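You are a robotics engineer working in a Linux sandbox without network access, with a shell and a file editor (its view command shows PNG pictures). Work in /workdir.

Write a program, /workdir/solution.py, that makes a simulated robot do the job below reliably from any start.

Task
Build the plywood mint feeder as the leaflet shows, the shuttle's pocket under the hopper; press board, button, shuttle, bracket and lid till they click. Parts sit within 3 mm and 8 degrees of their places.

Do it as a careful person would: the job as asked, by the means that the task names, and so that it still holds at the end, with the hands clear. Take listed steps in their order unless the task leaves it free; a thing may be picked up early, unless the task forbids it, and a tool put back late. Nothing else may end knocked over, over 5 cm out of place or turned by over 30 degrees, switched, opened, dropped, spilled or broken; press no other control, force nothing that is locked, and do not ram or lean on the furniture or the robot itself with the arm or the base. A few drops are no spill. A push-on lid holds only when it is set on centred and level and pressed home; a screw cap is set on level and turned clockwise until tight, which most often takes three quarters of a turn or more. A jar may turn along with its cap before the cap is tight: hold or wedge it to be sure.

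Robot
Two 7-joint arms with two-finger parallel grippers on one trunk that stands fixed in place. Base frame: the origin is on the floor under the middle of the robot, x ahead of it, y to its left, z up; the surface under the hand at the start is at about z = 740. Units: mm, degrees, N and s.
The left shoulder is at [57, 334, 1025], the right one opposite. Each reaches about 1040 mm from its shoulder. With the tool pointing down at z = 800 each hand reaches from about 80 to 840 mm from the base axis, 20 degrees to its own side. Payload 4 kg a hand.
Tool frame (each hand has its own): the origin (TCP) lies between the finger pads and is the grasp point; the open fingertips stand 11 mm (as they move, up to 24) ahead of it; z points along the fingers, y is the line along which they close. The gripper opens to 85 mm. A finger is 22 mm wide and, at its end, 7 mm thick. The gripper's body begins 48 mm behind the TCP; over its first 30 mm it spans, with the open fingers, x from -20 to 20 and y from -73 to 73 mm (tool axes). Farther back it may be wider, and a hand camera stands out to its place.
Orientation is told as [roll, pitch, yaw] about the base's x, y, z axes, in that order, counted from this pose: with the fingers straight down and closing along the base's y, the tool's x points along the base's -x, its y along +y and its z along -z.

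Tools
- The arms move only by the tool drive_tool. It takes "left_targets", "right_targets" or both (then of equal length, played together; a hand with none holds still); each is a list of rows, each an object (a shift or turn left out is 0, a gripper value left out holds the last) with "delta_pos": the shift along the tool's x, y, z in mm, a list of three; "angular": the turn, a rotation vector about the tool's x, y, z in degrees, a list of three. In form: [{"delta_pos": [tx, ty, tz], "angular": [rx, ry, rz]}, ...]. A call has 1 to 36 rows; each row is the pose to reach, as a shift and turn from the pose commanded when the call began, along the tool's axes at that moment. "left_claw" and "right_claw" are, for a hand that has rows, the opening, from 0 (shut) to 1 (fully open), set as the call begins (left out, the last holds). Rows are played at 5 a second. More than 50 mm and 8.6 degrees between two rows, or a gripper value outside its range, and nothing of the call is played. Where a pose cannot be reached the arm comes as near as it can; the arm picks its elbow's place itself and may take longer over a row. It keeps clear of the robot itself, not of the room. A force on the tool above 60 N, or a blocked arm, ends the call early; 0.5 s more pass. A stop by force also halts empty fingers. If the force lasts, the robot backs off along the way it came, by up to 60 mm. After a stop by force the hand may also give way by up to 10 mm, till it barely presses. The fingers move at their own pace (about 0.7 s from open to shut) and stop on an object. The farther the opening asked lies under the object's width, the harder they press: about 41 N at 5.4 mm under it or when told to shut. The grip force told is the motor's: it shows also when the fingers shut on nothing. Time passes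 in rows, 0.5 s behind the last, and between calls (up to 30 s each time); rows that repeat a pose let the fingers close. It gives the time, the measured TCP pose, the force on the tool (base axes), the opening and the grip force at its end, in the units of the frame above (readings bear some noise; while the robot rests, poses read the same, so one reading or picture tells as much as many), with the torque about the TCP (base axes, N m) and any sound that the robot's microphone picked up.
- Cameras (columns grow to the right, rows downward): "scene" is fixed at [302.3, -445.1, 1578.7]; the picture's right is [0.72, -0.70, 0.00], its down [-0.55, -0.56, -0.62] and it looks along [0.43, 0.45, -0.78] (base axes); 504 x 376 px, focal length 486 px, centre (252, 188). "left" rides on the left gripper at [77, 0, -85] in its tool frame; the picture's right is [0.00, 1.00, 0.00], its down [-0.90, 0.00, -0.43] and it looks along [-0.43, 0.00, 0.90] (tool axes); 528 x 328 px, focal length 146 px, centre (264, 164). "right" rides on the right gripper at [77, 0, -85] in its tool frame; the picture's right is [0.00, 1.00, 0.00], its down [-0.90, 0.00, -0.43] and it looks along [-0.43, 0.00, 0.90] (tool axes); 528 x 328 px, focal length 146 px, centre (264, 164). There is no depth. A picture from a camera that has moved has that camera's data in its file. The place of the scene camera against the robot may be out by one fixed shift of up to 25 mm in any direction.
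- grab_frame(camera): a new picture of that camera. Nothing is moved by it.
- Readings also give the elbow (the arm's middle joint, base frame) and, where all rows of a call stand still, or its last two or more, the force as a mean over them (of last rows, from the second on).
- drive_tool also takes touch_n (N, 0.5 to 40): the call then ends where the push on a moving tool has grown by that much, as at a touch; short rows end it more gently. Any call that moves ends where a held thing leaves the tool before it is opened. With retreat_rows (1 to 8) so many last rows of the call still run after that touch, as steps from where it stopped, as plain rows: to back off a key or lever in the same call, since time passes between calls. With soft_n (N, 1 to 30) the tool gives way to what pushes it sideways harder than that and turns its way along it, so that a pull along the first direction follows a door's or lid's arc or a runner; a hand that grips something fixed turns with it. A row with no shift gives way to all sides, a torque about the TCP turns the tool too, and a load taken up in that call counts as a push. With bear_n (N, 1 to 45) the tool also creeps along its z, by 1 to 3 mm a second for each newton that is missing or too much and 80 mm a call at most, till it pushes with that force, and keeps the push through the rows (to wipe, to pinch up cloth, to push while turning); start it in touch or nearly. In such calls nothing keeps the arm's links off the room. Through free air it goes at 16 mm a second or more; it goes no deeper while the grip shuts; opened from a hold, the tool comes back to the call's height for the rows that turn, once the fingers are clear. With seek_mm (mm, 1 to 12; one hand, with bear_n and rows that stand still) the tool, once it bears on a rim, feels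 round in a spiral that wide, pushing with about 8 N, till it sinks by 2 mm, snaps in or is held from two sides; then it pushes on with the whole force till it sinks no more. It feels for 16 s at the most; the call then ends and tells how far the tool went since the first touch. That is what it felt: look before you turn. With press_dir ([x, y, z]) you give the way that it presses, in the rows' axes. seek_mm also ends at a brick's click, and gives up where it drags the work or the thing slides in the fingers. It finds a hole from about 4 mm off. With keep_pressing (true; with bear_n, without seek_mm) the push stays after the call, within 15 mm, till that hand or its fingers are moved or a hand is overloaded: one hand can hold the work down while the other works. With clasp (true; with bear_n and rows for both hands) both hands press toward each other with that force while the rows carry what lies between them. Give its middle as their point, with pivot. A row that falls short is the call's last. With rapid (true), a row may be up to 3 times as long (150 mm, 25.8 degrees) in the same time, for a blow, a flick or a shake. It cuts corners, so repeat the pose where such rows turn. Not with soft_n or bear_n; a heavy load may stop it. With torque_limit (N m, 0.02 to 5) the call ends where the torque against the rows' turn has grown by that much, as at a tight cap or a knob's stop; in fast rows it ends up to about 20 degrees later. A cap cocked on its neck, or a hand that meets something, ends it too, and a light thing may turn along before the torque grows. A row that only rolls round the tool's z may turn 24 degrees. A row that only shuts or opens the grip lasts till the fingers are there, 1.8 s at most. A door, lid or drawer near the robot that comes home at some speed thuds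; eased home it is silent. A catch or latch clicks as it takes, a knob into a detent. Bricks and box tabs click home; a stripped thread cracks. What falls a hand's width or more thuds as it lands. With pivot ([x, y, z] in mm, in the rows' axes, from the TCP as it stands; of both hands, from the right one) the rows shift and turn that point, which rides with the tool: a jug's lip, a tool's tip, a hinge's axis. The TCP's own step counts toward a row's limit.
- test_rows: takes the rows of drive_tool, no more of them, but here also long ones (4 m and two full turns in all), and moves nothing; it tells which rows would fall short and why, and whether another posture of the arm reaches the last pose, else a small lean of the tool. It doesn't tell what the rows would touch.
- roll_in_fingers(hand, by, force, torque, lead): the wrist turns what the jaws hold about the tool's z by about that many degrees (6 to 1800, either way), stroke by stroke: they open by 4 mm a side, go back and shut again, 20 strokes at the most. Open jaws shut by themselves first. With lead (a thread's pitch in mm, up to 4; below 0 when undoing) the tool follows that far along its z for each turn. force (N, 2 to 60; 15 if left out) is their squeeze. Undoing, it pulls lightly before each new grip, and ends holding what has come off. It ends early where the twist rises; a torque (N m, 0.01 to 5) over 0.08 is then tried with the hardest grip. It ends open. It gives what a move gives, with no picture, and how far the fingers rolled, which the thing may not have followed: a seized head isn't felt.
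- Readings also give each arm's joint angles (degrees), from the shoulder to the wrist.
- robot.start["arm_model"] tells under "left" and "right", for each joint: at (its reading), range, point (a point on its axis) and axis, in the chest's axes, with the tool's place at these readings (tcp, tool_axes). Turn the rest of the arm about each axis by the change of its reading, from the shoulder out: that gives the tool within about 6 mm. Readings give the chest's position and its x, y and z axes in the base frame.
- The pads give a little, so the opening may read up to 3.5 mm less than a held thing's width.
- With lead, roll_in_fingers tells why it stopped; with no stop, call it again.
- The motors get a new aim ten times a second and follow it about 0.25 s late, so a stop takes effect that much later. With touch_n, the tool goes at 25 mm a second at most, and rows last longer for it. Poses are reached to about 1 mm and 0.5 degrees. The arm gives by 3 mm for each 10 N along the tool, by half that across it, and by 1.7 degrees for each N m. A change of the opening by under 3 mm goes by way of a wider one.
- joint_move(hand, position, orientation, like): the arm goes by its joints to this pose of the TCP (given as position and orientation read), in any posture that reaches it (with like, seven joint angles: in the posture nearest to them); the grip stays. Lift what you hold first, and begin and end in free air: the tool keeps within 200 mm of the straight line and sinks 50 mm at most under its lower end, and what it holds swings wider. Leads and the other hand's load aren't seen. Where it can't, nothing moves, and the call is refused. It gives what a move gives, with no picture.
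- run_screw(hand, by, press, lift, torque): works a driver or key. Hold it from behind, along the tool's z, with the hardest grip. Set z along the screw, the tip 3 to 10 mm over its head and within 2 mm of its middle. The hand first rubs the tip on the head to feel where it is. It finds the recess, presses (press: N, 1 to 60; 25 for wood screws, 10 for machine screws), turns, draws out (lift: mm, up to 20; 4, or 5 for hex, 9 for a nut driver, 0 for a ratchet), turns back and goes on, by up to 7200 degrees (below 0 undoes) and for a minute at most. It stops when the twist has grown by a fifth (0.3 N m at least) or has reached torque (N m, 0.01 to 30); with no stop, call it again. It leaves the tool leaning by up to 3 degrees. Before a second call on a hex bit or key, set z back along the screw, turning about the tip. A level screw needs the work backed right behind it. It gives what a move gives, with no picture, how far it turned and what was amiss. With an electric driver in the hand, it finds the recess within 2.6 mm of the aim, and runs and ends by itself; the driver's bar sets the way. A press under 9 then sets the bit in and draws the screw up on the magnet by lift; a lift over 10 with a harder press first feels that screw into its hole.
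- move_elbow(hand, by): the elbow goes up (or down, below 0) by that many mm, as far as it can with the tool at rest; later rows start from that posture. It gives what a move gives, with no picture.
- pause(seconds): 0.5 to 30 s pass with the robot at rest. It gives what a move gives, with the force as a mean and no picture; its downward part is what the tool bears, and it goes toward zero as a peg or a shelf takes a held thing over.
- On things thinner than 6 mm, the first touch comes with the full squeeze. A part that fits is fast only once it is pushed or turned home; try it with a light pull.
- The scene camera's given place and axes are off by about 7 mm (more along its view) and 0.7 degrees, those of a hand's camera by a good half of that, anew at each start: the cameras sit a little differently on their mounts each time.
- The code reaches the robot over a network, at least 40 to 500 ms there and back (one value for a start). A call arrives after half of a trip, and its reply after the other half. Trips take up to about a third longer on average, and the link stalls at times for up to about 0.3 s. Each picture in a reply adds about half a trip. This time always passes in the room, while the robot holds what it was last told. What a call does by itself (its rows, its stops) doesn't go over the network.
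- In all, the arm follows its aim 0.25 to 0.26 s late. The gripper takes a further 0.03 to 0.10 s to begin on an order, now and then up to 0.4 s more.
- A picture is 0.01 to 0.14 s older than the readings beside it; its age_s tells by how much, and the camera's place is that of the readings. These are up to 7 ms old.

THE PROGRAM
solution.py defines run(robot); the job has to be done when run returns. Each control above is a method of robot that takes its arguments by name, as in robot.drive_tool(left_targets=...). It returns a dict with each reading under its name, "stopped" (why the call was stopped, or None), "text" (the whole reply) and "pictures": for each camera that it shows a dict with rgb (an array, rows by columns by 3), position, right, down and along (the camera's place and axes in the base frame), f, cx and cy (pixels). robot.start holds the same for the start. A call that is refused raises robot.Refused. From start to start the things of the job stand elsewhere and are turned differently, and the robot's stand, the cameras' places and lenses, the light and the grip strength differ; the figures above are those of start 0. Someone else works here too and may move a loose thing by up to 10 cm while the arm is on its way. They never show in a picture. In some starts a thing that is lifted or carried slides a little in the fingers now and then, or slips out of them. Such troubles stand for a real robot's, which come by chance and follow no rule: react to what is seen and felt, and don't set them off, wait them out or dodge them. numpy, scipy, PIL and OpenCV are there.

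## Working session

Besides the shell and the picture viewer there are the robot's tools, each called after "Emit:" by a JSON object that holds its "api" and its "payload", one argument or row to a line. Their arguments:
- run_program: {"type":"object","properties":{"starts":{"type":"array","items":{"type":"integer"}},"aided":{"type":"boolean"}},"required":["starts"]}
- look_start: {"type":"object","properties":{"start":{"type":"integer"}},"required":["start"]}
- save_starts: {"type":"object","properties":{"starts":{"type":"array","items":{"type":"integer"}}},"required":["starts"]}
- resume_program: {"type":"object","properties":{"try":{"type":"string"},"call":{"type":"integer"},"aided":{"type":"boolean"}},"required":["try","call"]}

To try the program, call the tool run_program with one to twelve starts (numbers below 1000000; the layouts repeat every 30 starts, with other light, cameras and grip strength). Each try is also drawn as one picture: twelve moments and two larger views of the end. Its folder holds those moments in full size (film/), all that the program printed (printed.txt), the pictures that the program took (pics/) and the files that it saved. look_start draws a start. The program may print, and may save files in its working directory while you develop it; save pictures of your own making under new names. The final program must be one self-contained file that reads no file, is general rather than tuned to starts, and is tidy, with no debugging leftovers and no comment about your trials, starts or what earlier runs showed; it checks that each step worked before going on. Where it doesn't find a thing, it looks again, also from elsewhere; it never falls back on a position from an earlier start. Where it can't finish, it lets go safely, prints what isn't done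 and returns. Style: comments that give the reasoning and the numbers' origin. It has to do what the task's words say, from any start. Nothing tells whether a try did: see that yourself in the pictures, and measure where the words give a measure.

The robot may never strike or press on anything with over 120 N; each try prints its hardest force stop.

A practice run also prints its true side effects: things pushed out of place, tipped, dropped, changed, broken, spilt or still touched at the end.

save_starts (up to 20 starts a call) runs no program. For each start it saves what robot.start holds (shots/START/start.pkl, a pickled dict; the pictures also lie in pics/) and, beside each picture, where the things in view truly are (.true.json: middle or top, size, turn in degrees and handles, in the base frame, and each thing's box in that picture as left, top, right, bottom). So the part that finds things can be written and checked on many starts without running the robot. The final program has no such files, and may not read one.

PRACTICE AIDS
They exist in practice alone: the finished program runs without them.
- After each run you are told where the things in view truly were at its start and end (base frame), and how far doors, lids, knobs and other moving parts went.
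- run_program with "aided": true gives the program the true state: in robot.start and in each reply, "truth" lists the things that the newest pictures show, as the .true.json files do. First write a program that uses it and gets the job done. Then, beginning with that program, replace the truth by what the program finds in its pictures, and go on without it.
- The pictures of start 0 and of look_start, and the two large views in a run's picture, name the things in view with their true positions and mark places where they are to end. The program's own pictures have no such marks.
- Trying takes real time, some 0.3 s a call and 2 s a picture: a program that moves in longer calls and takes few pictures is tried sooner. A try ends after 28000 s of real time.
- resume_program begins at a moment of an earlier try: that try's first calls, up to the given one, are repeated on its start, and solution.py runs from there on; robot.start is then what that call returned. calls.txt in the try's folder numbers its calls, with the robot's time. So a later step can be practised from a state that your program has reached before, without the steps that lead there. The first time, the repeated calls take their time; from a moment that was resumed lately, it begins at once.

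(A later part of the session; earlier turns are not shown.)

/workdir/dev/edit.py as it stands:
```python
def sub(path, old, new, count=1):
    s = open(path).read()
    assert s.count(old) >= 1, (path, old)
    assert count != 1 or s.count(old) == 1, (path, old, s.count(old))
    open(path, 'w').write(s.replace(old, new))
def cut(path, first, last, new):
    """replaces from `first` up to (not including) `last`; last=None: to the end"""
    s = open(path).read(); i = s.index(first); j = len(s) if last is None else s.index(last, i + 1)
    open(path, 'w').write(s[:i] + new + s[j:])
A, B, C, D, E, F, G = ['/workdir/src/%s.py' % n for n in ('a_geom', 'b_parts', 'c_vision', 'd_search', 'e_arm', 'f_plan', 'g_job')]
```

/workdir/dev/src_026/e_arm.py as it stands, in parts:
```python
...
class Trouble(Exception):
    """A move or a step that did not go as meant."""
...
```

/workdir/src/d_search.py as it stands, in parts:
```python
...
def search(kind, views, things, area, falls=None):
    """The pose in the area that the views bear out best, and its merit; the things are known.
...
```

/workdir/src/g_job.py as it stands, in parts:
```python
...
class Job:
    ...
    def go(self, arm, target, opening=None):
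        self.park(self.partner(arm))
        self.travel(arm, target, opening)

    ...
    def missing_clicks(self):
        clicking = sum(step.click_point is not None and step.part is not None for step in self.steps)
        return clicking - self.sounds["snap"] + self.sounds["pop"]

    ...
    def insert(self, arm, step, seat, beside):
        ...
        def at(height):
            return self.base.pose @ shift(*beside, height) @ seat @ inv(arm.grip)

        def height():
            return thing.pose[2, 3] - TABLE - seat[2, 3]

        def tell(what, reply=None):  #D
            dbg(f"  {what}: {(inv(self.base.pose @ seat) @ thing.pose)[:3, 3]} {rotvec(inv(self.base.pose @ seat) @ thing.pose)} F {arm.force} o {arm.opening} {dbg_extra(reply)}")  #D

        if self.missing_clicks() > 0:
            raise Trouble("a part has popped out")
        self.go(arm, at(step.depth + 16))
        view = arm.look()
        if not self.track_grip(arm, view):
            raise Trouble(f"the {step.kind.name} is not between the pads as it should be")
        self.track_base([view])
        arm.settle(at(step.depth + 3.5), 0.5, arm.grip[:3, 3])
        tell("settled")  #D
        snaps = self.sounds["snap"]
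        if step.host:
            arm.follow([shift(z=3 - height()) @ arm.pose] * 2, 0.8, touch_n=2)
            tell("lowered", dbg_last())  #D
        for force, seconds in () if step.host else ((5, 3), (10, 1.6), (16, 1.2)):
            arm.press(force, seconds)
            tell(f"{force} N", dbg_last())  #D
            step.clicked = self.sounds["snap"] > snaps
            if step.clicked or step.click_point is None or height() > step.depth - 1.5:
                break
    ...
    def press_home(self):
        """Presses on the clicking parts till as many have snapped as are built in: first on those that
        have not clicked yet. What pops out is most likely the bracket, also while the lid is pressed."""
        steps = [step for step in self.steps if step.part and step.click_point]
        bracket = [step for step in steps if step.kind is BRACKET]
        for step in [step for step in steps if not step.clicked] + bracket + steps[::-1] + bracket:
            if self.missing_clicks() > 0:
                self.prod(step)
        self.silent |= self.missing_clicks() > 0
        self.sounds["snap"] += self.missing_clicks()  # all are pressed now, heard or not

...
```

```bash
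cd /workdir; cp -r src dev/src_028; python3 - <<'E'
exec(open('/workdir/dev/edit.py').read())
sub(G,'''            raise Trouble("a part has popped out")
        self.go(arm, at(step.depth + 16))''','''            raise Trouble("a part has popped out")
        snaps = self.sounds["snap"]
        self.go(arm, at(step.depth + 16))''')
sub(G,'''        tell("settled")  #D
        snaps = self.sounds["snap"]
''','''        tell("settled")  #D
''')
sub(G,'''self.sounds["snap"] += self.missing_clicks()  # all''','''self.sounds["snap"] += max(0, self.missing_clicks())  # all''')
E
for r in 028_start71 028_start73 027_start64; do echo == $r; grep -n -E "take (lid|tube)|settled|lowered|seated (lid|tube|bracket)|pop|TROUBLE" runs/$r/log.txt | tail -16 | cut -c1-260; done
```

```text
== 028_start71
90:[412/232]   settled: [0.2 0.2 7.8] [-0.  -0.3 -0.1] F [-0.3 -0.1 -0.1] o 14.8 
99:[446/254]   settled: [-0.2 -0.2 11.5] [ 0.2 -0.2 -0.1] F [0.1 0.4 0.2] o 33.9 
102:[455/261]   seated bracket 0.65 misfit 0.28 [-0.6 -0.5 -0.4] [-0.2 -0.1  0. ] <T [ 0.7 -0.4 -0.2] y0 t0/0> <T [ 1.   0.3 -0.5] y0 t0/0>
104:(v50)[468/266] take tube right tilt 15/15 pinch 0.0 w 28 cost 0.8 off [-0.4 -0.4 -0.1]
108:[481/277]   settled: [-0.3 -0.  16.3] [ 0.2 -0.1 -0.4] F [-0.1 -0.3  0. ] o 27.2 
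109:[486/278]   lowered: [ 1.  -0.8  3.8] [ 0.2 -0.1 -0.3] F [-1.3 -0.4  0.3] o 27.2 
111:[491/283]   seated tube 0.74 misfit 0.20 [-0.7  0.4  0.4] [0.7 0.3 1. ] <T [ 0.2 -0.6 -0.4] y0 t0/1> <T [-0.1 -0.9  0. ] y0 t0/0>
113:(v55)[501/288] take lid right tilt 15/15 pinch 0.0 w 34 cost 1.2 off [-0.9  0.   0.7]
117:[513/296]   settled: [ 0.4  0.1 11.9] [ 0.1  0.1 -0.1] F [ 0.3  0.1 -0.1] o 33.4 
118:[516/297]     reply right {'touch_n': 2} F [ 0.1 -0.3 -0.5] {'stopped': "stopped in row 9 (right hand): the force on the tool changed by as much as was asked; the commanded pose now lies on the row's line, as far along as the tool got", 'heard': 'pop', 'st
119:[516/297]   lowered: [ 1.2 -0.7  7.5] [ 0.  -0.1 -0.1] F [ 0.1 -0.3 -0.5] o 33.4 {'stopped': "stopped in row 9 (right hand): the force on the tool changed by as much as was asked; the commanded pose now lies on the row's line, as far along as the tool got"
120:[516/297] TROUBLE a part has popped out
126:(v60)[570/323] take lid right tilt 0/0 pinch 0.0 w 34 cost 0.9 off [-0.9  0.2  0.6]
130:[582/333]   settled: [-0.2 -0.1 13.4] [-0.2  0.3  0.1] F [ 0.  -0.3  0.4] o 32.6 
131:[586/334]   lowered: [ 0.4 -1.2  4. ] [-0.2  0.3  0.1] F [-0.4 -0.8 -0.1] o 32.6 
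133:[590/339]   seated lid 0.66 misfit 0.43 [-0.8 -0.3  0.9] [-3.2 -0.8 -0.1] <T [ 0.5 -0.2  0.7] y0 t0/3> <T [ 0.3 -1.   1.6] y0 t0/0>
== 028_start73
104:[479/250]   settled: [-0.1 -0.6  8.5] [0.1 0.2 0.1] F [-0.7 -0.5  0.8] o 14.6 
113:[526/274]   settled: [-0.3 -0.3 11.8] [-0.  -0.1 -0.1] F [ 0.5 -0.4  0.6] o 34.1 
116:[536/281]   seated bracket 0.48 misfit 0.26 [-0.3  0.2 -0.7] [-0.2 -0.6  0.6] <T [-0.   0.7  0.1] y-0 t0/1> <T [-0.3  0.3 -0.5] y0 t0/0>
118:(v59)[558/290] take tube right tilt 15/15 pinch 0.0 w 28 cost 0.8 off [0.3 0.7 0.1]
122:[572/301]   settled: [ 0.1 -0.2 17.2] [ 0.1  0.1 -0.1] F [-0.8  1.1 -0.3] o 28.0 
123:[576/302]   lowered: [ 1.  -0.   2.8] [ 0.1  0.1 -0.1] F [-0.4 -0.2 -0.5] o 28.0 
125:[582/307]   seated tube 0.68 misfit 0.37 [-1.   1.7  0.6] [1.1 0.9 0.7] <T [-0.1 -0.8 -0.6] y0 t0/1> <T [ 0.3 -0.   0. ] y0 t0/0>
127:(v64)[605/316] take lid left tilt 0/0 pinch 0.0 w 34 cost 0.9 off [ 0.3  0.1 -0.4]
131:[616/324]   settled: [-0.2 -0.3 12.8] [-0.  -0.3 -0.2] F [ 0.   0.4 -1. ] o 33.7 
132:[618/325]     reply left {'touch_n': 2} F [ 0.7  0.3 -0.3] {'stopped': "stopped in row 9 (left hand): the force on the tool changed by as much as was asked; the commanded pose now lies on the row's line, as far along as the tool got", 'heard': 'pop', 'stop
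133:[618/325]   lowered: [-0.   0.5  7.9] [ 0.1 -0.2 -0.2] F [ 0.7  0.3 -0.3] o 33.7 {'stopped': "stopped in row 9 (left hand): the force on the tool changed by as much as was asked; the commanded pose now lies on the row's line, as far along as the tool got",
134:[618/325] TROUBLE a part has popped out
140:(v69)[666/346] take lid left tilt 0/0 pinch 0.0 w 34 cost 0.9 off [-0.9  0.2 -0.2]
144:[675/353]   settled: [-0.2  0.4 13.1] [-0.  -0.   0.1] F [0.5 0.4 0.4] o 33.6 
145:[679/354]   lowered: [ 0.4 -0.5  2.7] [-0.  -0.   0.1] F [0.3 0.4 0.9] o 33.6 
147:[683/359]   seated lid 0.79 misfit 0.43 [ 1.  -0.3  0.7] [-0.8  0.  -1.5] <T [ 0.1 -0.4  0.9] y0 t0/1> <T [ 1.2 -0.4  1.6] y0 t0/0>
== 027_start64
123:[652/320]   lowered: [-1.7  0.6  3. ] [ 0.4  0.2 -0.2] F [-0.6 -0.1 -0.3] o 28.2 
125:[658/325]   seated tube 0.30 misfit 1.07 [-2.   3.8 -0.4] [ 1.4  0.6 -0.5] <T [ 1.  -0.1  0.5] y0 t0/2> <T [-1.7  1.5  0. ] y0 t0/0>
126:(v65)(v66)[658/325] TROUBLE the tube does not look right in its place
128:(v67)(v68)(v69)[718/339]     reply right {} F [ 0.3 -1.  -0.5] {'heard': 'pop'} 
141:(v73)[760/355] take lid right tilt 15/15 pinch 0.0 w 34 cost 1.1 off [-0.6  0.2  0.9]
145:[776/366]   settled: [ 0.1  0.3 13. ] [0.4 0.1 0. ] F [0.1 0.4 1. ] o 33.3 
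146:[778/367]     reply right {'touch_n': 3} F [-0.4  0.2  0.7] {'stopped': "stopped in row 7 (right hand): the force on the tool changed by as much as was asked; the commanded pose now lies on the row's line, as far along as the tool got", 'heard': 'pop', 'st
147:[778/367]   lowered: [-0.2  0.8  7.6] [0.4 0.1 0. ] F [-0.4  0.2  0.7] o 33.3 {'stopped': "stopped in row 7 (right hand): the force on the tool changed by as much as was asked; the commanded pose now lies on the row's line, as far along as the tool got", '
148:[778/367] TROUBLE a part has popped out
149:[785/369] TROUBLE the part left the fingers
152:[786/370] TROUBLE stopped in row 1 (right hand): the held thing left the tool; the commanded pose is now the measured one
156:(v79)[857/390] take lid right tilt 75/17 pinch 0.0 w 34 cost 1.2 off [ 0.2  0.1 -0.5]
163:(v85)[916/413] take lid right tilt 15/9 pinch 0.0 w 34 cost 0.7 off [ 0.6 -0.6  0.6]
167:[932/425]   settled: [-0.3 -0.4 11.8] [-0.2 -0.   0. ] F [ 0.1  0.6 -0.9] o 33.0 
168:[934/426]   lowered: [0.2 0.5 3.2] [-0.1 -0.1  0. ] F [-0.2  0.6 -0.3] o 33.0 
170:[940/431]   seated lid 0.74 misfit 0.78 [ 1.6 -1.5  0.5] [ 0.9  0.8 -0.6] <T [-0.1 -0.6  1.1] y0 t0/1> <T [-1.3  1.4  1.6] y0 t0/0>
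```

```bash
cd /workdir; cat src/b_parts.py; cat dev/z_debug.py
```

```text
# ---------------------------------------------------------------------------
# The kit. Sizes are measured from close pictures of the parts, to about 0.3 mm. Each frame has
# its origin in the part's foot and its axes along those of the finished feeder.
# ---------------------------------------------------------------------------

ON_EDGE = turn(*[120 / 3 ** 0.5] * 3)  # draws an outline in the y-z plane, and its depth along x


def rod(radius, z0, z1, material=MAT, x=0.0, y=0.0, **more):
    return Solid(circle(radius, x, y, 24 if radius > 4 else 12), z0, z1, material, **more)


def block(length, width, z0, z1, material=MAT, x=0.0, y=0.0, radius=0.0, **more):
    return Solid(rectangle(length, width, x, y, radius), z0, z1, material, **more)


def outline_round(*point_lists):
    points = np.concatenate(point_lists)
    return points[ConvexHull(points).vertices]


def arc(radius, first, last, count, x=0.0, y=0.0):
    angles = np.radians(np.linspace(first, last, count))
    return np.c_[x + radius * np.cos(angles), y + radius * np.sin(angles)]


GOOD, FAIR, POOR = 0.0, 1.5, 3.0  # what counts against a pinch


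class Pinch:
    """Where the pads may close on a part: the middle between them, the line and the width.

    The fingertips go `depth` past the middle. With no line, any line across the part's z will do.
    A `thin` wall is squeezed with about half of the full force.
    """

    def __init__(self, middle, line, width, depth, cost=GOOD, thin=False):
        self.middle, self.width, self.depth = np.array(middle, float), width, depth
        self.line = None if line is None else np.array(line, float)
        self.cost, self.thin = cost, thin


class Kind:
    """A sort of thing: its shape, the colour that it is found by and how it can be gripped.

    `folds` is 0 for a round thing, 2 for one that is the same after a half turn, else 1.
    """

    def __init__(self, name, shape, colour, folds=1, pinches=(), rests=()):
        self.name, self.shape, self.colour, self.folds = name, shape, colour, folds
        self.pinches = pinches
        self.rests = rests or [np.eye(4)]  # as it is laid out; first, as on the bare mat

    def filling(self):
        """Points spread evenly through it."""
        steps = [np.linspace(a, b, 25) for a, b in zip(self.shape.low, self.shape.high)]
        cells = np.stack(np.meshgrid(*steps), -1).reshape(-1, 3)
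        return cells[self.shape.depth_of(cells) < 0]

    def weight(self):
        """Where its weight is, roughly."""
        return self.filling.mean(0)

    def falls(self):
        """The other ways it can come to lie: on the faces of its hull that its weight is over."""
        shape, weight = self.shape, self.weight
        faces = ConvexHull(shape.corners).equations
        heights = -(faces[:, :3] @ weight + faces[:, 3])
        downs, poses = [-UP], []
        for face, height in sorted(zip(faces, heights), key=lambda pair: pair[1]):
            down = face[:3]
            turns = range(0, 360, 360 // self.folds if self.folds else 5)
            same = np.array([apply(turn(z=angle), down) for angle in turns])
            if (faces[:, :3] @ (weight + height * down) + faces[:, 3]).max() < 0.05 \
                    and (same @ np.array(downs).T).max() < math.cos(math.radians(20)):
                downs.append(down)
                poses.append(shift(z=-face[3]) @ swing(down, -UP))
        return poses

    def leans(self):
        """Attitudes all round, some 30 degrees apart, for a thing that has fallen against another."""
        spins = range(0, 360 // self.folds if self.folds else 1, 45)
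        return [self.grounded(turn(y=angle) @ turn(z=spin))
                for angle in (25, 50, 75, 105, 130, 155) for spin in spins]

    def grounded(self, pose):
        """That attitude, with the middle over the origin and the lowest point at z = 0."""
        lowest = apply(pose, self.shape.corners)[:, 2].min()
        return shift(*-apply(pose, self.shape.centre)[:2], -lowest) @ pose


X_LINE, Y_LINE = (1, 0, 0), (0, 1, 0)

BASE = Kind("base", Shape(
    block(190, 140, 0, 15, WOOD, radius=8, side=BURNT,
          holes=[block(6.4, 32.4, 4, 15, x=x, y=34) for x in (-76, 76)]),
    rod(21, 15, 17, ORANGE, -31, 22, holes=[rod(19.3, 15, 17, x=-31, y=22)]),
    rod(15, 15, 25, BLACK, 52, -36, holes=[rod(10.8, 15, 25, x=52, y=-36)]),
    block(29, 18, 15, 59, ORANGE, 5.5, 53, holes=[block(24.5, 14, 49, 59, x=5.5, y=53)]),
    *[rod(radius, z0, z1, BLACK, x, y) for x in (-69, -7) for y in (-20, -52)
      for radius, z0, z1 in ((3.5, 15, 19), (1.3, 19, 23))]),
    WOOD, pinches=[Pinch((5.5, 53, 42), Y_LINE, 18, 12), Pinch((5.5, 53, 42), X_LINE, 29, 12, FAIR)])

BOARD = Kind("board", Shape(
    block(72, 54, 0, 1.6, BLACK,
          holes=[rod(2.1, 0, 1.6, x=x, y=y) for x in (-31, 31) for y in (-16, 16)]),
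    block(15.4, 12, 1.6, 8.2, STEEL, -29.8, -1.6),
    *[block(46.6, 6, 1.6, 10, BLACK, y=y) for y in (-23.8, 23.8)]),
    BLACK, pinches=[Pinch((x, 0, 4), Y_LINE, 54, 4, FAIR if x else GOOD) for x in (0, -16, 16)])

BUTTON = Kind("button", Shape(
    rod(10, 0, 10, BLACK), rod(15.3, 10, 17.6, BLACK), rod(11.6, 17.6, 20.5, RED),
    Solid(circle(11.6), 20.5, 23, RED, upper=circle(5))),
    RED, 0, [Pinch((0, 0, 14), None, 30.6, 2.5)])

# The glossy rim is as pale as the mat, and the edge of the floor inside never shows.
CUP = Kind("cup", Shape(
    Solid(circle(18), 0, 24.5, GREEN, upper=circle(21.9),
          holes=[Solid(circle(1), 2, 24.5, upper=circle(20.6))]),
    rod(22.3, 24.5, 30, MAT, side=GREEN, holes=[rod(20.6, 24.5, 30)])),
    GREEN, 0, [Pinch((0, 0, 26), None, 44.7, 6, thin=True)])

SERVO = Kind("servo", Shape(
    block(22.5, 12, 0, 22, BLUE), block(32, 12, 16.2, 18.1, BLUE),
    rod(5, 22, 29.5, BLUE, -5.5), rod(2.3, 29.5, 34, WHITE, -5.5)),
    BLUE, pinches=[Pinch((0, 0, 17), Y_LINE, 12, 4.5), Pinch((0, 0, 17), X_LINE, 32, 4.5, FAIR)])

WALL = Kind("wall", Shape(
    Solid(rectangle(58, 58, 0, 40), -3, 3, WOOD, side=BURNT, pose=ON_EDGE,
          holes=[rod(11, -3, 3, y=40, pose=ON_EDGE)]),
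    Solid(outline_round(rectangle(20, 6, 0, 72), rectangle(15.5, 9, 0, 73.5)), -3, 3, WOOD,
          side=BURNT, pose=ON_EDGE),
    Solid(rectangle(32, 11, 0, 5.5), -3, 3, WOOD, side=BURNT, pose=ON_EDGE)),
    WOOD, 2, [Pinch((0, 0, 62), X_LINE, 6, 8), Pinch((0, 0, 54), Y_LINE, 58, 8, FAIR)],
    # It can't stand on its tab, but does in the rack, whose slots end 4 mm over the mat.
    rests=[shift(z=3) @ turn(y=90), shift(z=4)])

DECK = Kind("deck", Shape(
    block(176, 58, 0, 6, WOOD, radius=5, side=BURNT,
          holes=[block(6.6, 20.6, 0, 6, x=-76), block(6.6, 20.6, 0, 6, x=76),
                 rod(12.5, 0, 6, x=-22, y=-4), rod(7, 0, 6, y=19)]),
    *[rod(2.9, 6, 14, WOOD, 58, y, side=BURNT) for y in (5, -13)]),
    WOOD, pinches=[Pinch((x, 0, 3), Y_LINE, 58, 5, FAIR if x else GOOD) for x in (0, -20, 20, -45, 45)],
    # It may lie on its 12 mm stand, or hang off it with an end or with a long side.
    rests=[np.eye(4), shift(z=12), shift(z=9) @ turn(y=6), shift(z=9) @ turn(y=-6),
           shift(z=10) @ turn(x=19), shift(z=10) @ turn(x=-19)])

SHUTTLE = Kind("shuttle", Shape(
    Solid(outline_round(arc(15.3, -148, -54, 9, 22, -23), arc(47.3, -46.3, 34.4, 14),
                        arc(7.8, 115, 210, 8)), 0, 4.8, WHITE, holes=[rod(11.7, 0, 4.8, x=22, y=-23)]),
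    rod(7.4, 4.8, 17.6, WHITE)),
    WHITE, pinches=[Pinch((0, 0, 12), None, 15, 5.5)])

BRACKET = Kind("bracket", Shape(
    rod(17.5, 7, 21, ORANGE, holes=[rod(15.5, 8, 21), rod(11.7, 7, 8.01)]),
    block(16, 34, 0, 20, ORANGE, 36, radius=2, holes=[rod(3.2, 0, 20, x=36, y=y) for y in (-9, 9)]),
    block(14, 14, 7, 16, ORANGE, 22.5)),
    ORANGE, pinches=[Pinch((36, 0, 12), Y_LINE, 34, 5.5)],
    rests=[shift(z=-4.4) @ turn(y=-8.5), np.eye(4)])  # the ring's weight tips it off its block

TUBE = Kind("tube", Shape(rod(14, 0, 60, GLASS), rod(14, 60, 71.5, GREEN), rod(14, 71.5, 85, GLASS)),
            GREEN, 0, [Pinch((0, 0, z), None, 28, 12, cost, True) for z, cost in ((62, GOOD), (45, FAIR))])

LID = Kind("lid", Shape(rod(16.7, 0, 11.8, RED)), RED, 0, [Pinch((0, 0, 6), None, 33.5, 5, thin=True)])

# Things that are no part of the feeder, and stay where they are.
LEAFLET = Kind("leaflet", Shape(
    Solid(np.array([(-96.0, 0), (96, 0), (39, 265)]), -210, 210, WHITE, pose=ON_EDGE)), WHITE)
RACK = Kind("rack", Shape(block(100, 68, 0, 15, GREY, radius=5)), GREY, 2)
STAND = Kind("deck stand", Shape(block(10, 38, 0, 12, GREY, -50), block(10, 38, 0, 12, GREY, 50),
                                 block(90, 12, 0, 4, GREY)), GREY, 2)
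PAD = Kind("bracket pad", Shape(block(26, 26, 0, 6.5, GREY)), GREY, 2)


# ---------------------------------------------------------------------------
# The hand, in its tool frame: the data sheet's figures, the rest measured from the other camera
# ---------------------------------------------------------------------------

def tip_reach(opening):
    """How far the fingertips stand ahead of the TCP: 11 mm open and 24 shut, on a 57 mm link."""
    return math.sqrt(57.15 ** 2 - (opening / 2 - 5.5) ** 2) - 32.6


@functools.lru_cache(None)
def hand_shape(opening):
    """The hand at a whole number of mm of opening. The first four solids are the two fingers."""
    inner, tip = opening / 2, tip_reach(opening)
    knee = (inner + 31, tip - 46)
    outer = math.hypot(60, 0.45 * inner)  # the outer links' elbows spread from 60 to 63 mm
    fingers, links = [], []
    for side in (1, -1):
        def plate(half, *corners):
            return Solid(outline_round(np.array(corners) * (side, 1)), -half, half, HAND, pose=ON_EDGE)

        fingers += [plate(11, (inner, tip), (inner + 7.5, tip), (inner + 7.5, tip - 38), (inner, tip - 38)),
                    plate(11, (inner + 7.5, tip - 6), (inner + 14, tip - 8), (inner + 14, tip - 38),
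                          (inner + 7.5, tip - 38))]
        links += [plate(14, (inner, tip - 38), (inner + 16, tip - 38), knee, (inner + 31, tip - 58),
                        (inner + 2, tip - 52)),
                  plate(20, (inner + 2, tip - 46), (inner + 16, tip - 44), (22, -78), (6, -84)),
                  plate(13, knee, (inner + 35, tip - 54), (outer + 6, -92), (30, -100),
                        (inner + 18, tip - 54))]
    palm = np.array([(20.0, -48), (-20, -48), (-41, -78), (-38, -100), (38, -100), (41, -78)])
    return Shape(*fingers, *links, Solid(outline_round(palm), -21, 21, HAND, pose=ON_EDGE),
                 rod(39, -190, -98, HAND), block(28, 36, -128, -78, HAND, -44))


# These ride behind or round the camera, so they are in the way but never in its picture.
WRIST = Shape(block(66, 46, -128, -79, HAND, 69), block(50, 112, -192, -124, HAND, 61),
              rod(47, -340, -190, HAND))


# ---- debug helpers (development builds only) ----
import pickle as _pickle, atexit as _atexit
np.set_printoptions(precision=1, suppress=True, linewidth=220)
_D = dict(n=0, clock=0.0, calls=0, log=open("log.txt", "w"), job=None)
def dbg(text):
    print(f"[{_D['clock']:.0f}/{_D['calls']}] {text}", file=_D["log"], flush=True)
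def dbg_start(job):
    _D["job"] = job
def dbg_extra(reply):
    if not reply: return ""
    known = ("clock", "left", "right", "chest", "text", "pictures", "truth", "arm_model")
    more = {k: v for k, v in reply.items() if not k.startswith(known) and v}
    lines = [l for l in reply["text"].split("\n") if not l.startswith(known) and not l.startswith(tuple(more))]
    return f"{more} {lines or ''}" if more or lines else ""
def dbg_call(control, reply):
    _D["calls"] += 1; _D["reply"] = reply
    if "left_finger_force" in reply: _D["ff"] = {s: reply[s + "_finger_force"] for s in ("left", "right")}
    _D["clock"] = reply.get("clock", _D["clock"])
    if control != "drive_tool" and reply.get("heard"): dbg(f"    {control} heard {reply['heard']}")
    if reply.get("truth"): _D["truth"] = reply["truth"]
    if _D["clock"] > 3000 and not _D.get("over"):
        _D["over"] = True; _D["job"].troubles = 99
        for s in _D["job"].steps: s.tries = 99
def dbg_reply(arm, reply, options, aim):
    miss = gap(arm.pose, aim)
    if "bear_n" not in options and (miss[0] > 7.5 or miss[1] > 2):
        dbg(f"    miss {arm.side} {(arm.pose - aim)[:3, 3]} {miss[1]:.1f} {options}")
    if "bear_n" not in options and dbg_extra(reply):
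        dbg(f"    reply {arm.side} {options} F {arm.force} {dbg_extra(reply)}")
def dbg_view(job, view, tag, scene, others):
    _D["n"] += 1
    im = cv2.resize(np.clip(view.rgb[:, :, ::-1], 0, 255).astype("u1"), None, fx=2, fy=2, interpolation=cv2.INTER_CUBIC).copy()
    for i, (sh, T) in enumerate(scene):
        P, a, off, cl = view.edges(sh, T, scene[:i] + scene[i + 1:] + list(others), 2)
        for p, o, c in zip(view.project(P), off, cl):
            cv2.circle(im, tuple(((p + .5) * 2).astype(int)), 0, (255, 255, 0) if c * np.exp(-o * o) > .4 else (255, 0, 255), -1)
    cv2.putText(im, f"{_D['n']} {tag} t={_D['clock']:.0f}", (270, 20), 0, 0.6, (0, 255, 255), 1)
    cv2.imwrite(f"v{_D['n']:03d}_{tag}.jpg", im, [1, 92])
    _pickle.dump(dict(rgb=np.float16(view.rgb), stated=view.stated, error=view.lens.error, tool=view.tool, focal=view.focal, middle=view.middle,
                      opening=[round(a.opening) for a in job.arms if a.lens is view.lens][0],
                      things=[(t.kind.name, t.pose, t.seat) for t in job.things if t.kind.name != 'hand'], truth=_D.get('truth'), poses=[T for _, T in scene],
                      lenses=[(a.lens.error, a.lens.mat) for a in job.arms]), open(f"v{_D['n']:03d}_{tag}.pkl", "wb"))
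    _D["log"].write(f"(v{_D['n']})")
def dbg_restore(robot, path):
    d = _pickle.load(open(path, "rb"))
    robot.start["pictures"] = {s: robot.grab_frame(camera=s)["pictures"][s] for s in ("left", "right")}
    job = Job(robot)
    kinds = {k.name: k for k in (*SEARCH_ORDER, LEAFLET)}
    for name, pose, seat in d["things"]:
        t = next(t for t in job.kit if t.kind.name == name and t.lost); t.pose, t.seat, t.lost = pose, seat, False
        if t.kind is BASE: job.base = t
    job.area = (MAP_X > 285) & (MAP_X < 1010) & (np.abs(MAP_Y) < 600)
    for arm, (error, mat) in zip(job.arms, d.get("lenses", [(d["error"], None)] * 2)):
        arm.lens.error, arm.lens.mat = error, mat
    return job
def dbg_truth(job, side, names):
    for t in job.robot.grab_frame(camera=side).get("truth", []):
        if any(n in t["name"] for n in names): print("   ", {k: v for k, v in t.items() if k not in ("box", "size")})
_NAMES = {'feeder base': BASE, 'micro servo': SERVO, 'catch cup': CUP, 'feeder wall': WALL, 'feeder deck': DECK, 'hopper tube': TUBE, 'feeder controller board': BOARD,
          'feed button': BUTTON, 'mint shuttle': SHUTTLE, 'hopper bracket': BRACKET, 'hopper lid': LID}
def dbg_off(kind, pose, axes=np.eye(3)):
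    """truth minus belief"""
    ts = [t for t in _D.get("truth") or [] if _NAMES.get(t["name"]) is kind]
    if not ts or pose is None: return ""
    c = apply(pose, kind.shape.centre); t = min(ts, key=lambda t: np.linalg.norm(t["centre"] - c))
    dy = wrap((t["yaw"] - heading(pose)) * kind.folds) / max(kind.folds, 1)
    return f"<T {(t['centre'] - c) @ axes} y{dy:.0f} t{t['tilt']}/{lean(pose):.0f}>"
def dbg_last(): return _D.get("reply")
def dbg_grip(job, arm, view, tag, options, chosen):
    shape, first = arm.held.kind.shape, options[0][0]
    text = " | ".join(f"{'*' if o is chosen else ''}{o[1]:.2f} {apply(o[0], shape.centre) - apply(first, shape.centre)} {rotvec(o[0] @ inv(first))}" for o in options[1:])
    dbg(f"  grip {tag} {arm.held.kind.name} o {arm.opening} f {_D.get('ff', {}).get(arm.side)} {options[0][1]:.2f} | {text} {dbg_off(arm.held.kind, view.tool @ arm.grip, view.tool[:3, :3])}")
    dbg_view(job, view, tag, [(shape, view.tool @ first)], bodies(job.others(arm.held)))
def dbg_final(job):
    truth = {}
    for cam in ("left", "right", "scene"):
        for t in job.arms[0].robot.grab_frame(camera=cam).get("truth", []): truth[t["name"], tuple(t["centre"])] = t
    _D["truth"] = list(truth.values())
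    dbg("FINAL base " + dbg_off(BASE, job.base.pose))
    for step in job.steps:
        dbg(f"FINAL {step.kind.name} {step.part is not None} {dbg_off(step.kind, job.base.pose @ step.seat, job.base.pose[:3, :3])}")
_DROP = 0.0
if _DROP:
    _travel = Arm.travel
    def _travel_and_drop(self, target, things, opening=None):
        """practice only: opens the fingers somewhere on the way, once for each part at most"""
        rng = _D.setdefault("rng", np.random.default_rng(int(abs(self.robot.start["left_position"][0]) * 10) + _SEED))
        if self.held and (self.held.kind is BASE) == (_SEED >= 100) and self.held not in _D.setdefault("tested", set()):
            _D["tested"].add(self.held)
            poses = self.route(self.pose, target, [t for t in things if t is not self.held], self.load)
            if poses and rng.random() < _DROP:
                near = [k for k in range(1, len(poses) - 1) if np.linalg.norm((poses[k][:3, 3] - _D['job'].base.middle)[:2]) < 110]
                k = int(rng.choice(near)) if near and _SEED % 2 == 0 else int(rng.integers(1, len(poses) - 1))
                self.follow(poses[:k], 30)
                dbg(f"PRACTICE DROP {self.held.kind.name} at {k}/{len(poses)} {apply(inv(_D['job'].base.pose), self.held.middle)}")
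                self.follow(poses[k:k + 3], 30, opening=self.width + 10)
        return _travel(self, target, things, opening)
    Arm.travel = _travel_and_drop
```

```bash
cd /workdir; python3 - <<'E'
import glob,re
for d in sorted(glob.glob('runs/02[5-8]_*')):
    L=open(d+'/log.txt').read().split('\n')
    cur=None; out=[]; tube=None
    for i,l in enumerate(L):
        m=re.search(r'take (\w+) (\w+) tilt (\S+)',l)
        if m: cur=m.group(1); side=m.group(2); tilt=m.group(3)
        if 'seated tube' in l: tube=re.findall(r'<T (\[.*?\])',l); meas=re.search(r'misfit \S+ (\[.*?\])',l).group(1)
        if cur=='lid' and 'grip hover' in l: hov=re.findall(r'<T (\[.*?\])',l)
        if cur=='lid' and 'settled' in l: s=re.search(r'settled: (\[.*?\])',l).group(1)
        if cur=='lid' and 'lowered' in l:
            print(d[5:].replace('_start','_'),side[0],tilt,'set',s,'low',re.search(r'lowered: (\[.*?\])',l).group(1),'POP' if 'pop' in l else 'stop' if 'stopped' in l else '','grip',hov,'tube',tube and tube[1])
E
```

```text
025_30 r 0/0 set [-0.3 -0.4 11.5] low [ 0.6 -1.   2.7]  grip ['[ 0.1 -0.3  0. ]'] tube [ 0.1 -0.1 -0. ]
025_31 r 0/0 set [ 0.4 -0.  11.9] low [ 0.2 -0.2  3.3]  grip ['[ 0.2  0.3 -0.5]'] tube [-0.3  0.2 -0. ]
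025_32 r 0/0 set [ 0.2  0.1 14.6] low [-0.1 -0.4  2.4]  grip ['[-0.7 -0.7 -0.1]'] tube [ 0.   0.4 -0. ]
025_33 r 0/0 set [ 0.3  0.  12.2] low [0.4 0.2 2. ]  grip ['[-0.1  0.3 -0.5]'] tube [0.5 0.1 0. ]
025_35 r 15/15 set [-0.3 -0.8 12.2] low [-0.3  0.1  2.9]  grip ['[ 0.1  0.3 -0.1]'] tube [-0.1 -0.9 -0. ]
025_37 r 15/15 set [-0.6  0.7 12.3] low [-1.8 -0.5  3.4]  grip ['[-0.4 -0.2 -0.5]'] tube [-0.1 -1.2 -0. ]
025_39 r 15/15 set [ 0.4  0.2 12.6] low [0.3 0.4 3.5]  grip ['[-0.6  0.3 -0.9]'] tube [-0.1  0.1 -0. ]
025_41 r 15/15 set [ 0.2 -0.1 13.8] low [ 0.3 -0.8  3. ]  grip ['[0.2 0.2 0.4]'] tube [-0.8 -0.2 -0. ]
025_43 l 0/0 set [-0.  -0.2 14.1] low [ 1.1 -0.1  2.4]  grip ['[-1.2  0.1  0.1]'] tube [-0.3 -1.  -0. ]
025_45 r 0/0 set [ 0.2 -0.  12.1] low [ 0.2 -0.5  3.5]  grip ['[ 0.9 -0.2 -0.5]'] tube [ 0.3 -1.1 -0. ]
025_47 r 15/15 set [ 0.3 -0.1 12.6] low [ 0.3 -1.2  3.9]  grip ['[-1.2  0.4 -1.1]'] tube [-0.3 -0.9 -0. ]
025_49 l 0/0 set [ 0.1 -0.5 11.6] low [-0.3 -1.1  2.6]  grip ['[ 0.7 -1.6 -0.1]'] tube [-0.8  0.8 -0. ]
026_32 r 0/0 set [-0.2 -0.2 12.1] low [-0.7 -0.1  1.6]  grip ['[-1.  -0.5  0.1]'] tube [ 0.3 -0.5 -0. ]
026_34 r 15/15 set [-0.1 -0.  14.9] low [0.2 0.  2.4]  grip ['[ 1.  -0.2 -0.6]'] tube [-1.4  0.5 -0. ]
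026_36 r 0/0 set [ 0.1  0.4 13.4] low [-0.2  0.9  7.5] POP grip ['[0.6 0.3 0.4]'] tube [ 0.4 -0.2  0. ]
026_36 r 0/0 set [ 0.2 -0.1 13. ] low [-0.4 -1.3  3.3]  grip ['[-0.7 -0.1 -0.1]'] tube [ 0.4 -0.2  0. ]
026_38 l 15/15 set [-0.2 -0.5 11.3] low [-0.4 -0.5  2.7]  grip ['[ 0.2 -0.2  0. ]'] tube [-0.1  0.1 -0. ]
026_40 l 0/0 set [-0.3 -0.4 14.5] low [-0.1 -0.4  2.4]  grip ['[-0.9  0.8 -0.5]'] tube [ 0.8 -0.3 -0. ]
026_42 r 0/0 set [ 0.1  0.  12.5] low [-0.4 -0.5  3.3]  grip ['[ 1.  -0.1 -0.2]'] tube [ 1.2  0.3 -0. ]
026_45 r 0/0 set [-0.2 -0.3 12. ] low [-0.1 -0.5  2.8]  grip ['[ 0.9 -0.  -0.6]'] tube [-0.3  0.2 -0. ]
026_46 r 15/15 set [ 0.2  0.3 12.2] low [0.5 0.1 3. ]  grip ['[1.3 0.9 0.3]'] tube [ 0.7 -0.6 -0. ]
026_48 r 0/0 set [ 0.4  0.1 13.7] low [-0.8  0.6  2.6]  grip ['[-0.4  0.4 -0.5]'] tube [ 0.3 -0.2  0. ]
026_61 r 0/0 set [ 0.1 -0.5 12.5] low [0.4 0.3 3.1]  grip ['[-0.5  0.9 -0.2]'] tube [ 0.  -0.9 -0. ]
026_63 r 0/0 set [ 0.3 -0.1 13.1] low [-0.6  1.1  2.4]  grip ['[ 0.3 -0.1 -0.5]'] tube [ 0.1  0.2 -0. ]
027_44 r 0/0 set [ 0.2  0.1 13. ] low [-1.1  0.3  3.5]  grip ['[-0.1 -0.8  0.2]'] tube [-0.1  0.1  0. ]
027_46 r 15/15 set [-0.2 -0.1 13.1] low [0.1 0.1 3.3]  grip ['[1.2 0.4 0.4]'] tube [ 0.8 -0.3  0. ]
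027_60 r 0/0 set [-0.4 -0.1 14.3] low [-0.3 -1.3  3.2]  grip ['[ 0.7 -0.2  0.2]'] tube [ 1.1 -0.5  0. ]
027_61 r 15/15 set [-0.3  0.1 12. ] low [ 0.8 -0.3  3.5]  grip ['[-0.4 -0.5  0.2]'] tube [-0.6 -0.5  0. ]
027_62 r 0/0 set [-0.2  0.3 14.4] low [-0.1 -0.9  2.5]  grip ['[ 0.1 -0.   0.7]'] tube [-0.  -0.8  0. ]
027_64 r 15/15 set [ 0.1  0.3 13. ] low [-0.2  0.8  7.6] POP grip ['[-0.4 -0.7 -0.3]'] tube [-1.7  1.5  0. ]
027_64 r 15/9 set [-0.3 -0.4 11.8] low [0.2 0.5 3.2]  grip ['[-0.7 -0.5 -0.3]'] tube [-1.7  1.5  0. ]
027_66 r 0/0 set [ 0.1 -0.1 12.7] low [-0.6  0.4  2.7]  grip ['[-0.9 -0.6 -0.6]'] tube [0.1 0.4 0. ]
028_31 r 0/0 set [-0.2  0.2 12.8] low [0.4 0.4 3.7]  grip ['[ 0.2  0.4 -0.1]'] tube [-0.5  0.6  0. ]
028_65 r 15/15 set [ 0.4 -0.2 13.5] low [ 0.1 -0.3  2.8]  grip ['[ 0.7  1.  -0.6]'] tube [ 1.1 -0.2  0. ]
028_67 r 15/15 set [-0.3 -0.3 12.7] low [-1.  -0.2  2.8]  grip ['[0.1 0.2 0.5]'] tube [ 0.2 -0.6  0. ]
028_68 l 15/15 set [-0.1  0.2 11.2] low [-0.1  0.2  2.8]  grip ['[-0.3 -0.2  0.4]'] tube [-0.4  0.2  0. ]
028_69 r 0/0 set [-0.1  0.1 12. ] low [ 0.4 -0.3  2.1]  grip ['[0.2 1.1 0.5]'] tube [ 0.5 -1.   0. ]
028_70 l 15/15 set [ 0.1 -0.4 12.6] low [ 1.  -0.4  3. ]  grip ['[ 1.3 -0.5  0.4]'] tube [ 0.3 -0.4  0. ]
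028_71 r 15/15 set [ 0.4  0.1 11.9] low [ 1.2 -0.7  7.5] POP grip ['[-0.1  0.   0.9]'] tube [-0.1 -0.9  0. ]
028_71 r 0/0 set [-0.2 -0.1 13.4] low [ 0.4 -1.2  4. ]  grip ['[ 0.4 -0.3  0.4]'] tube [-0.1 -0.9  0. ]
028_72 r 0/0 set [-0.2  0.4 13.6] low [0.1 0.2 3.3]  grip ['[ 0.1  0.3 -0.1]'] tube [0.1 0.2 0. ]
028_73 l 0/0 set [-0.2 -0.3 12.8] low [-0.   0.5  7.9] POP grip ['[-0.4 -0.  -0.5]'] tube [ 0.3 -0.   0. ]
028_73 l 0/0 set [-0.2  0.4 13.1] low [ 0.4 -0.5  2.7]  grip ['[-0.1 -1.1 -0.2]'] tube [ 0.3 -0.   0. ]
028_74 r 15/15 set [ 0.1  0.  12.1] low [1.3 0.1 2.3]  grip ['[-0.3  0.7 -0.5]'] tube [-0.4  0.6  0. ]
028_76 r 15/15 set [ 0.2  0.2 13.1] low [ 2.2 -0.2  2. ]  grip ['[ 0.8  0.6 -0.1]'] tube [ 0.7  1.4 -1. ]
028_91 r 15/15 set [-0.2  0.2 11. ] low [-0.2 -0.4  2.7]  grip ['[ 1.5 -0.5 -0.1]'] tube [ 0.8 -0.6  0. ]
```

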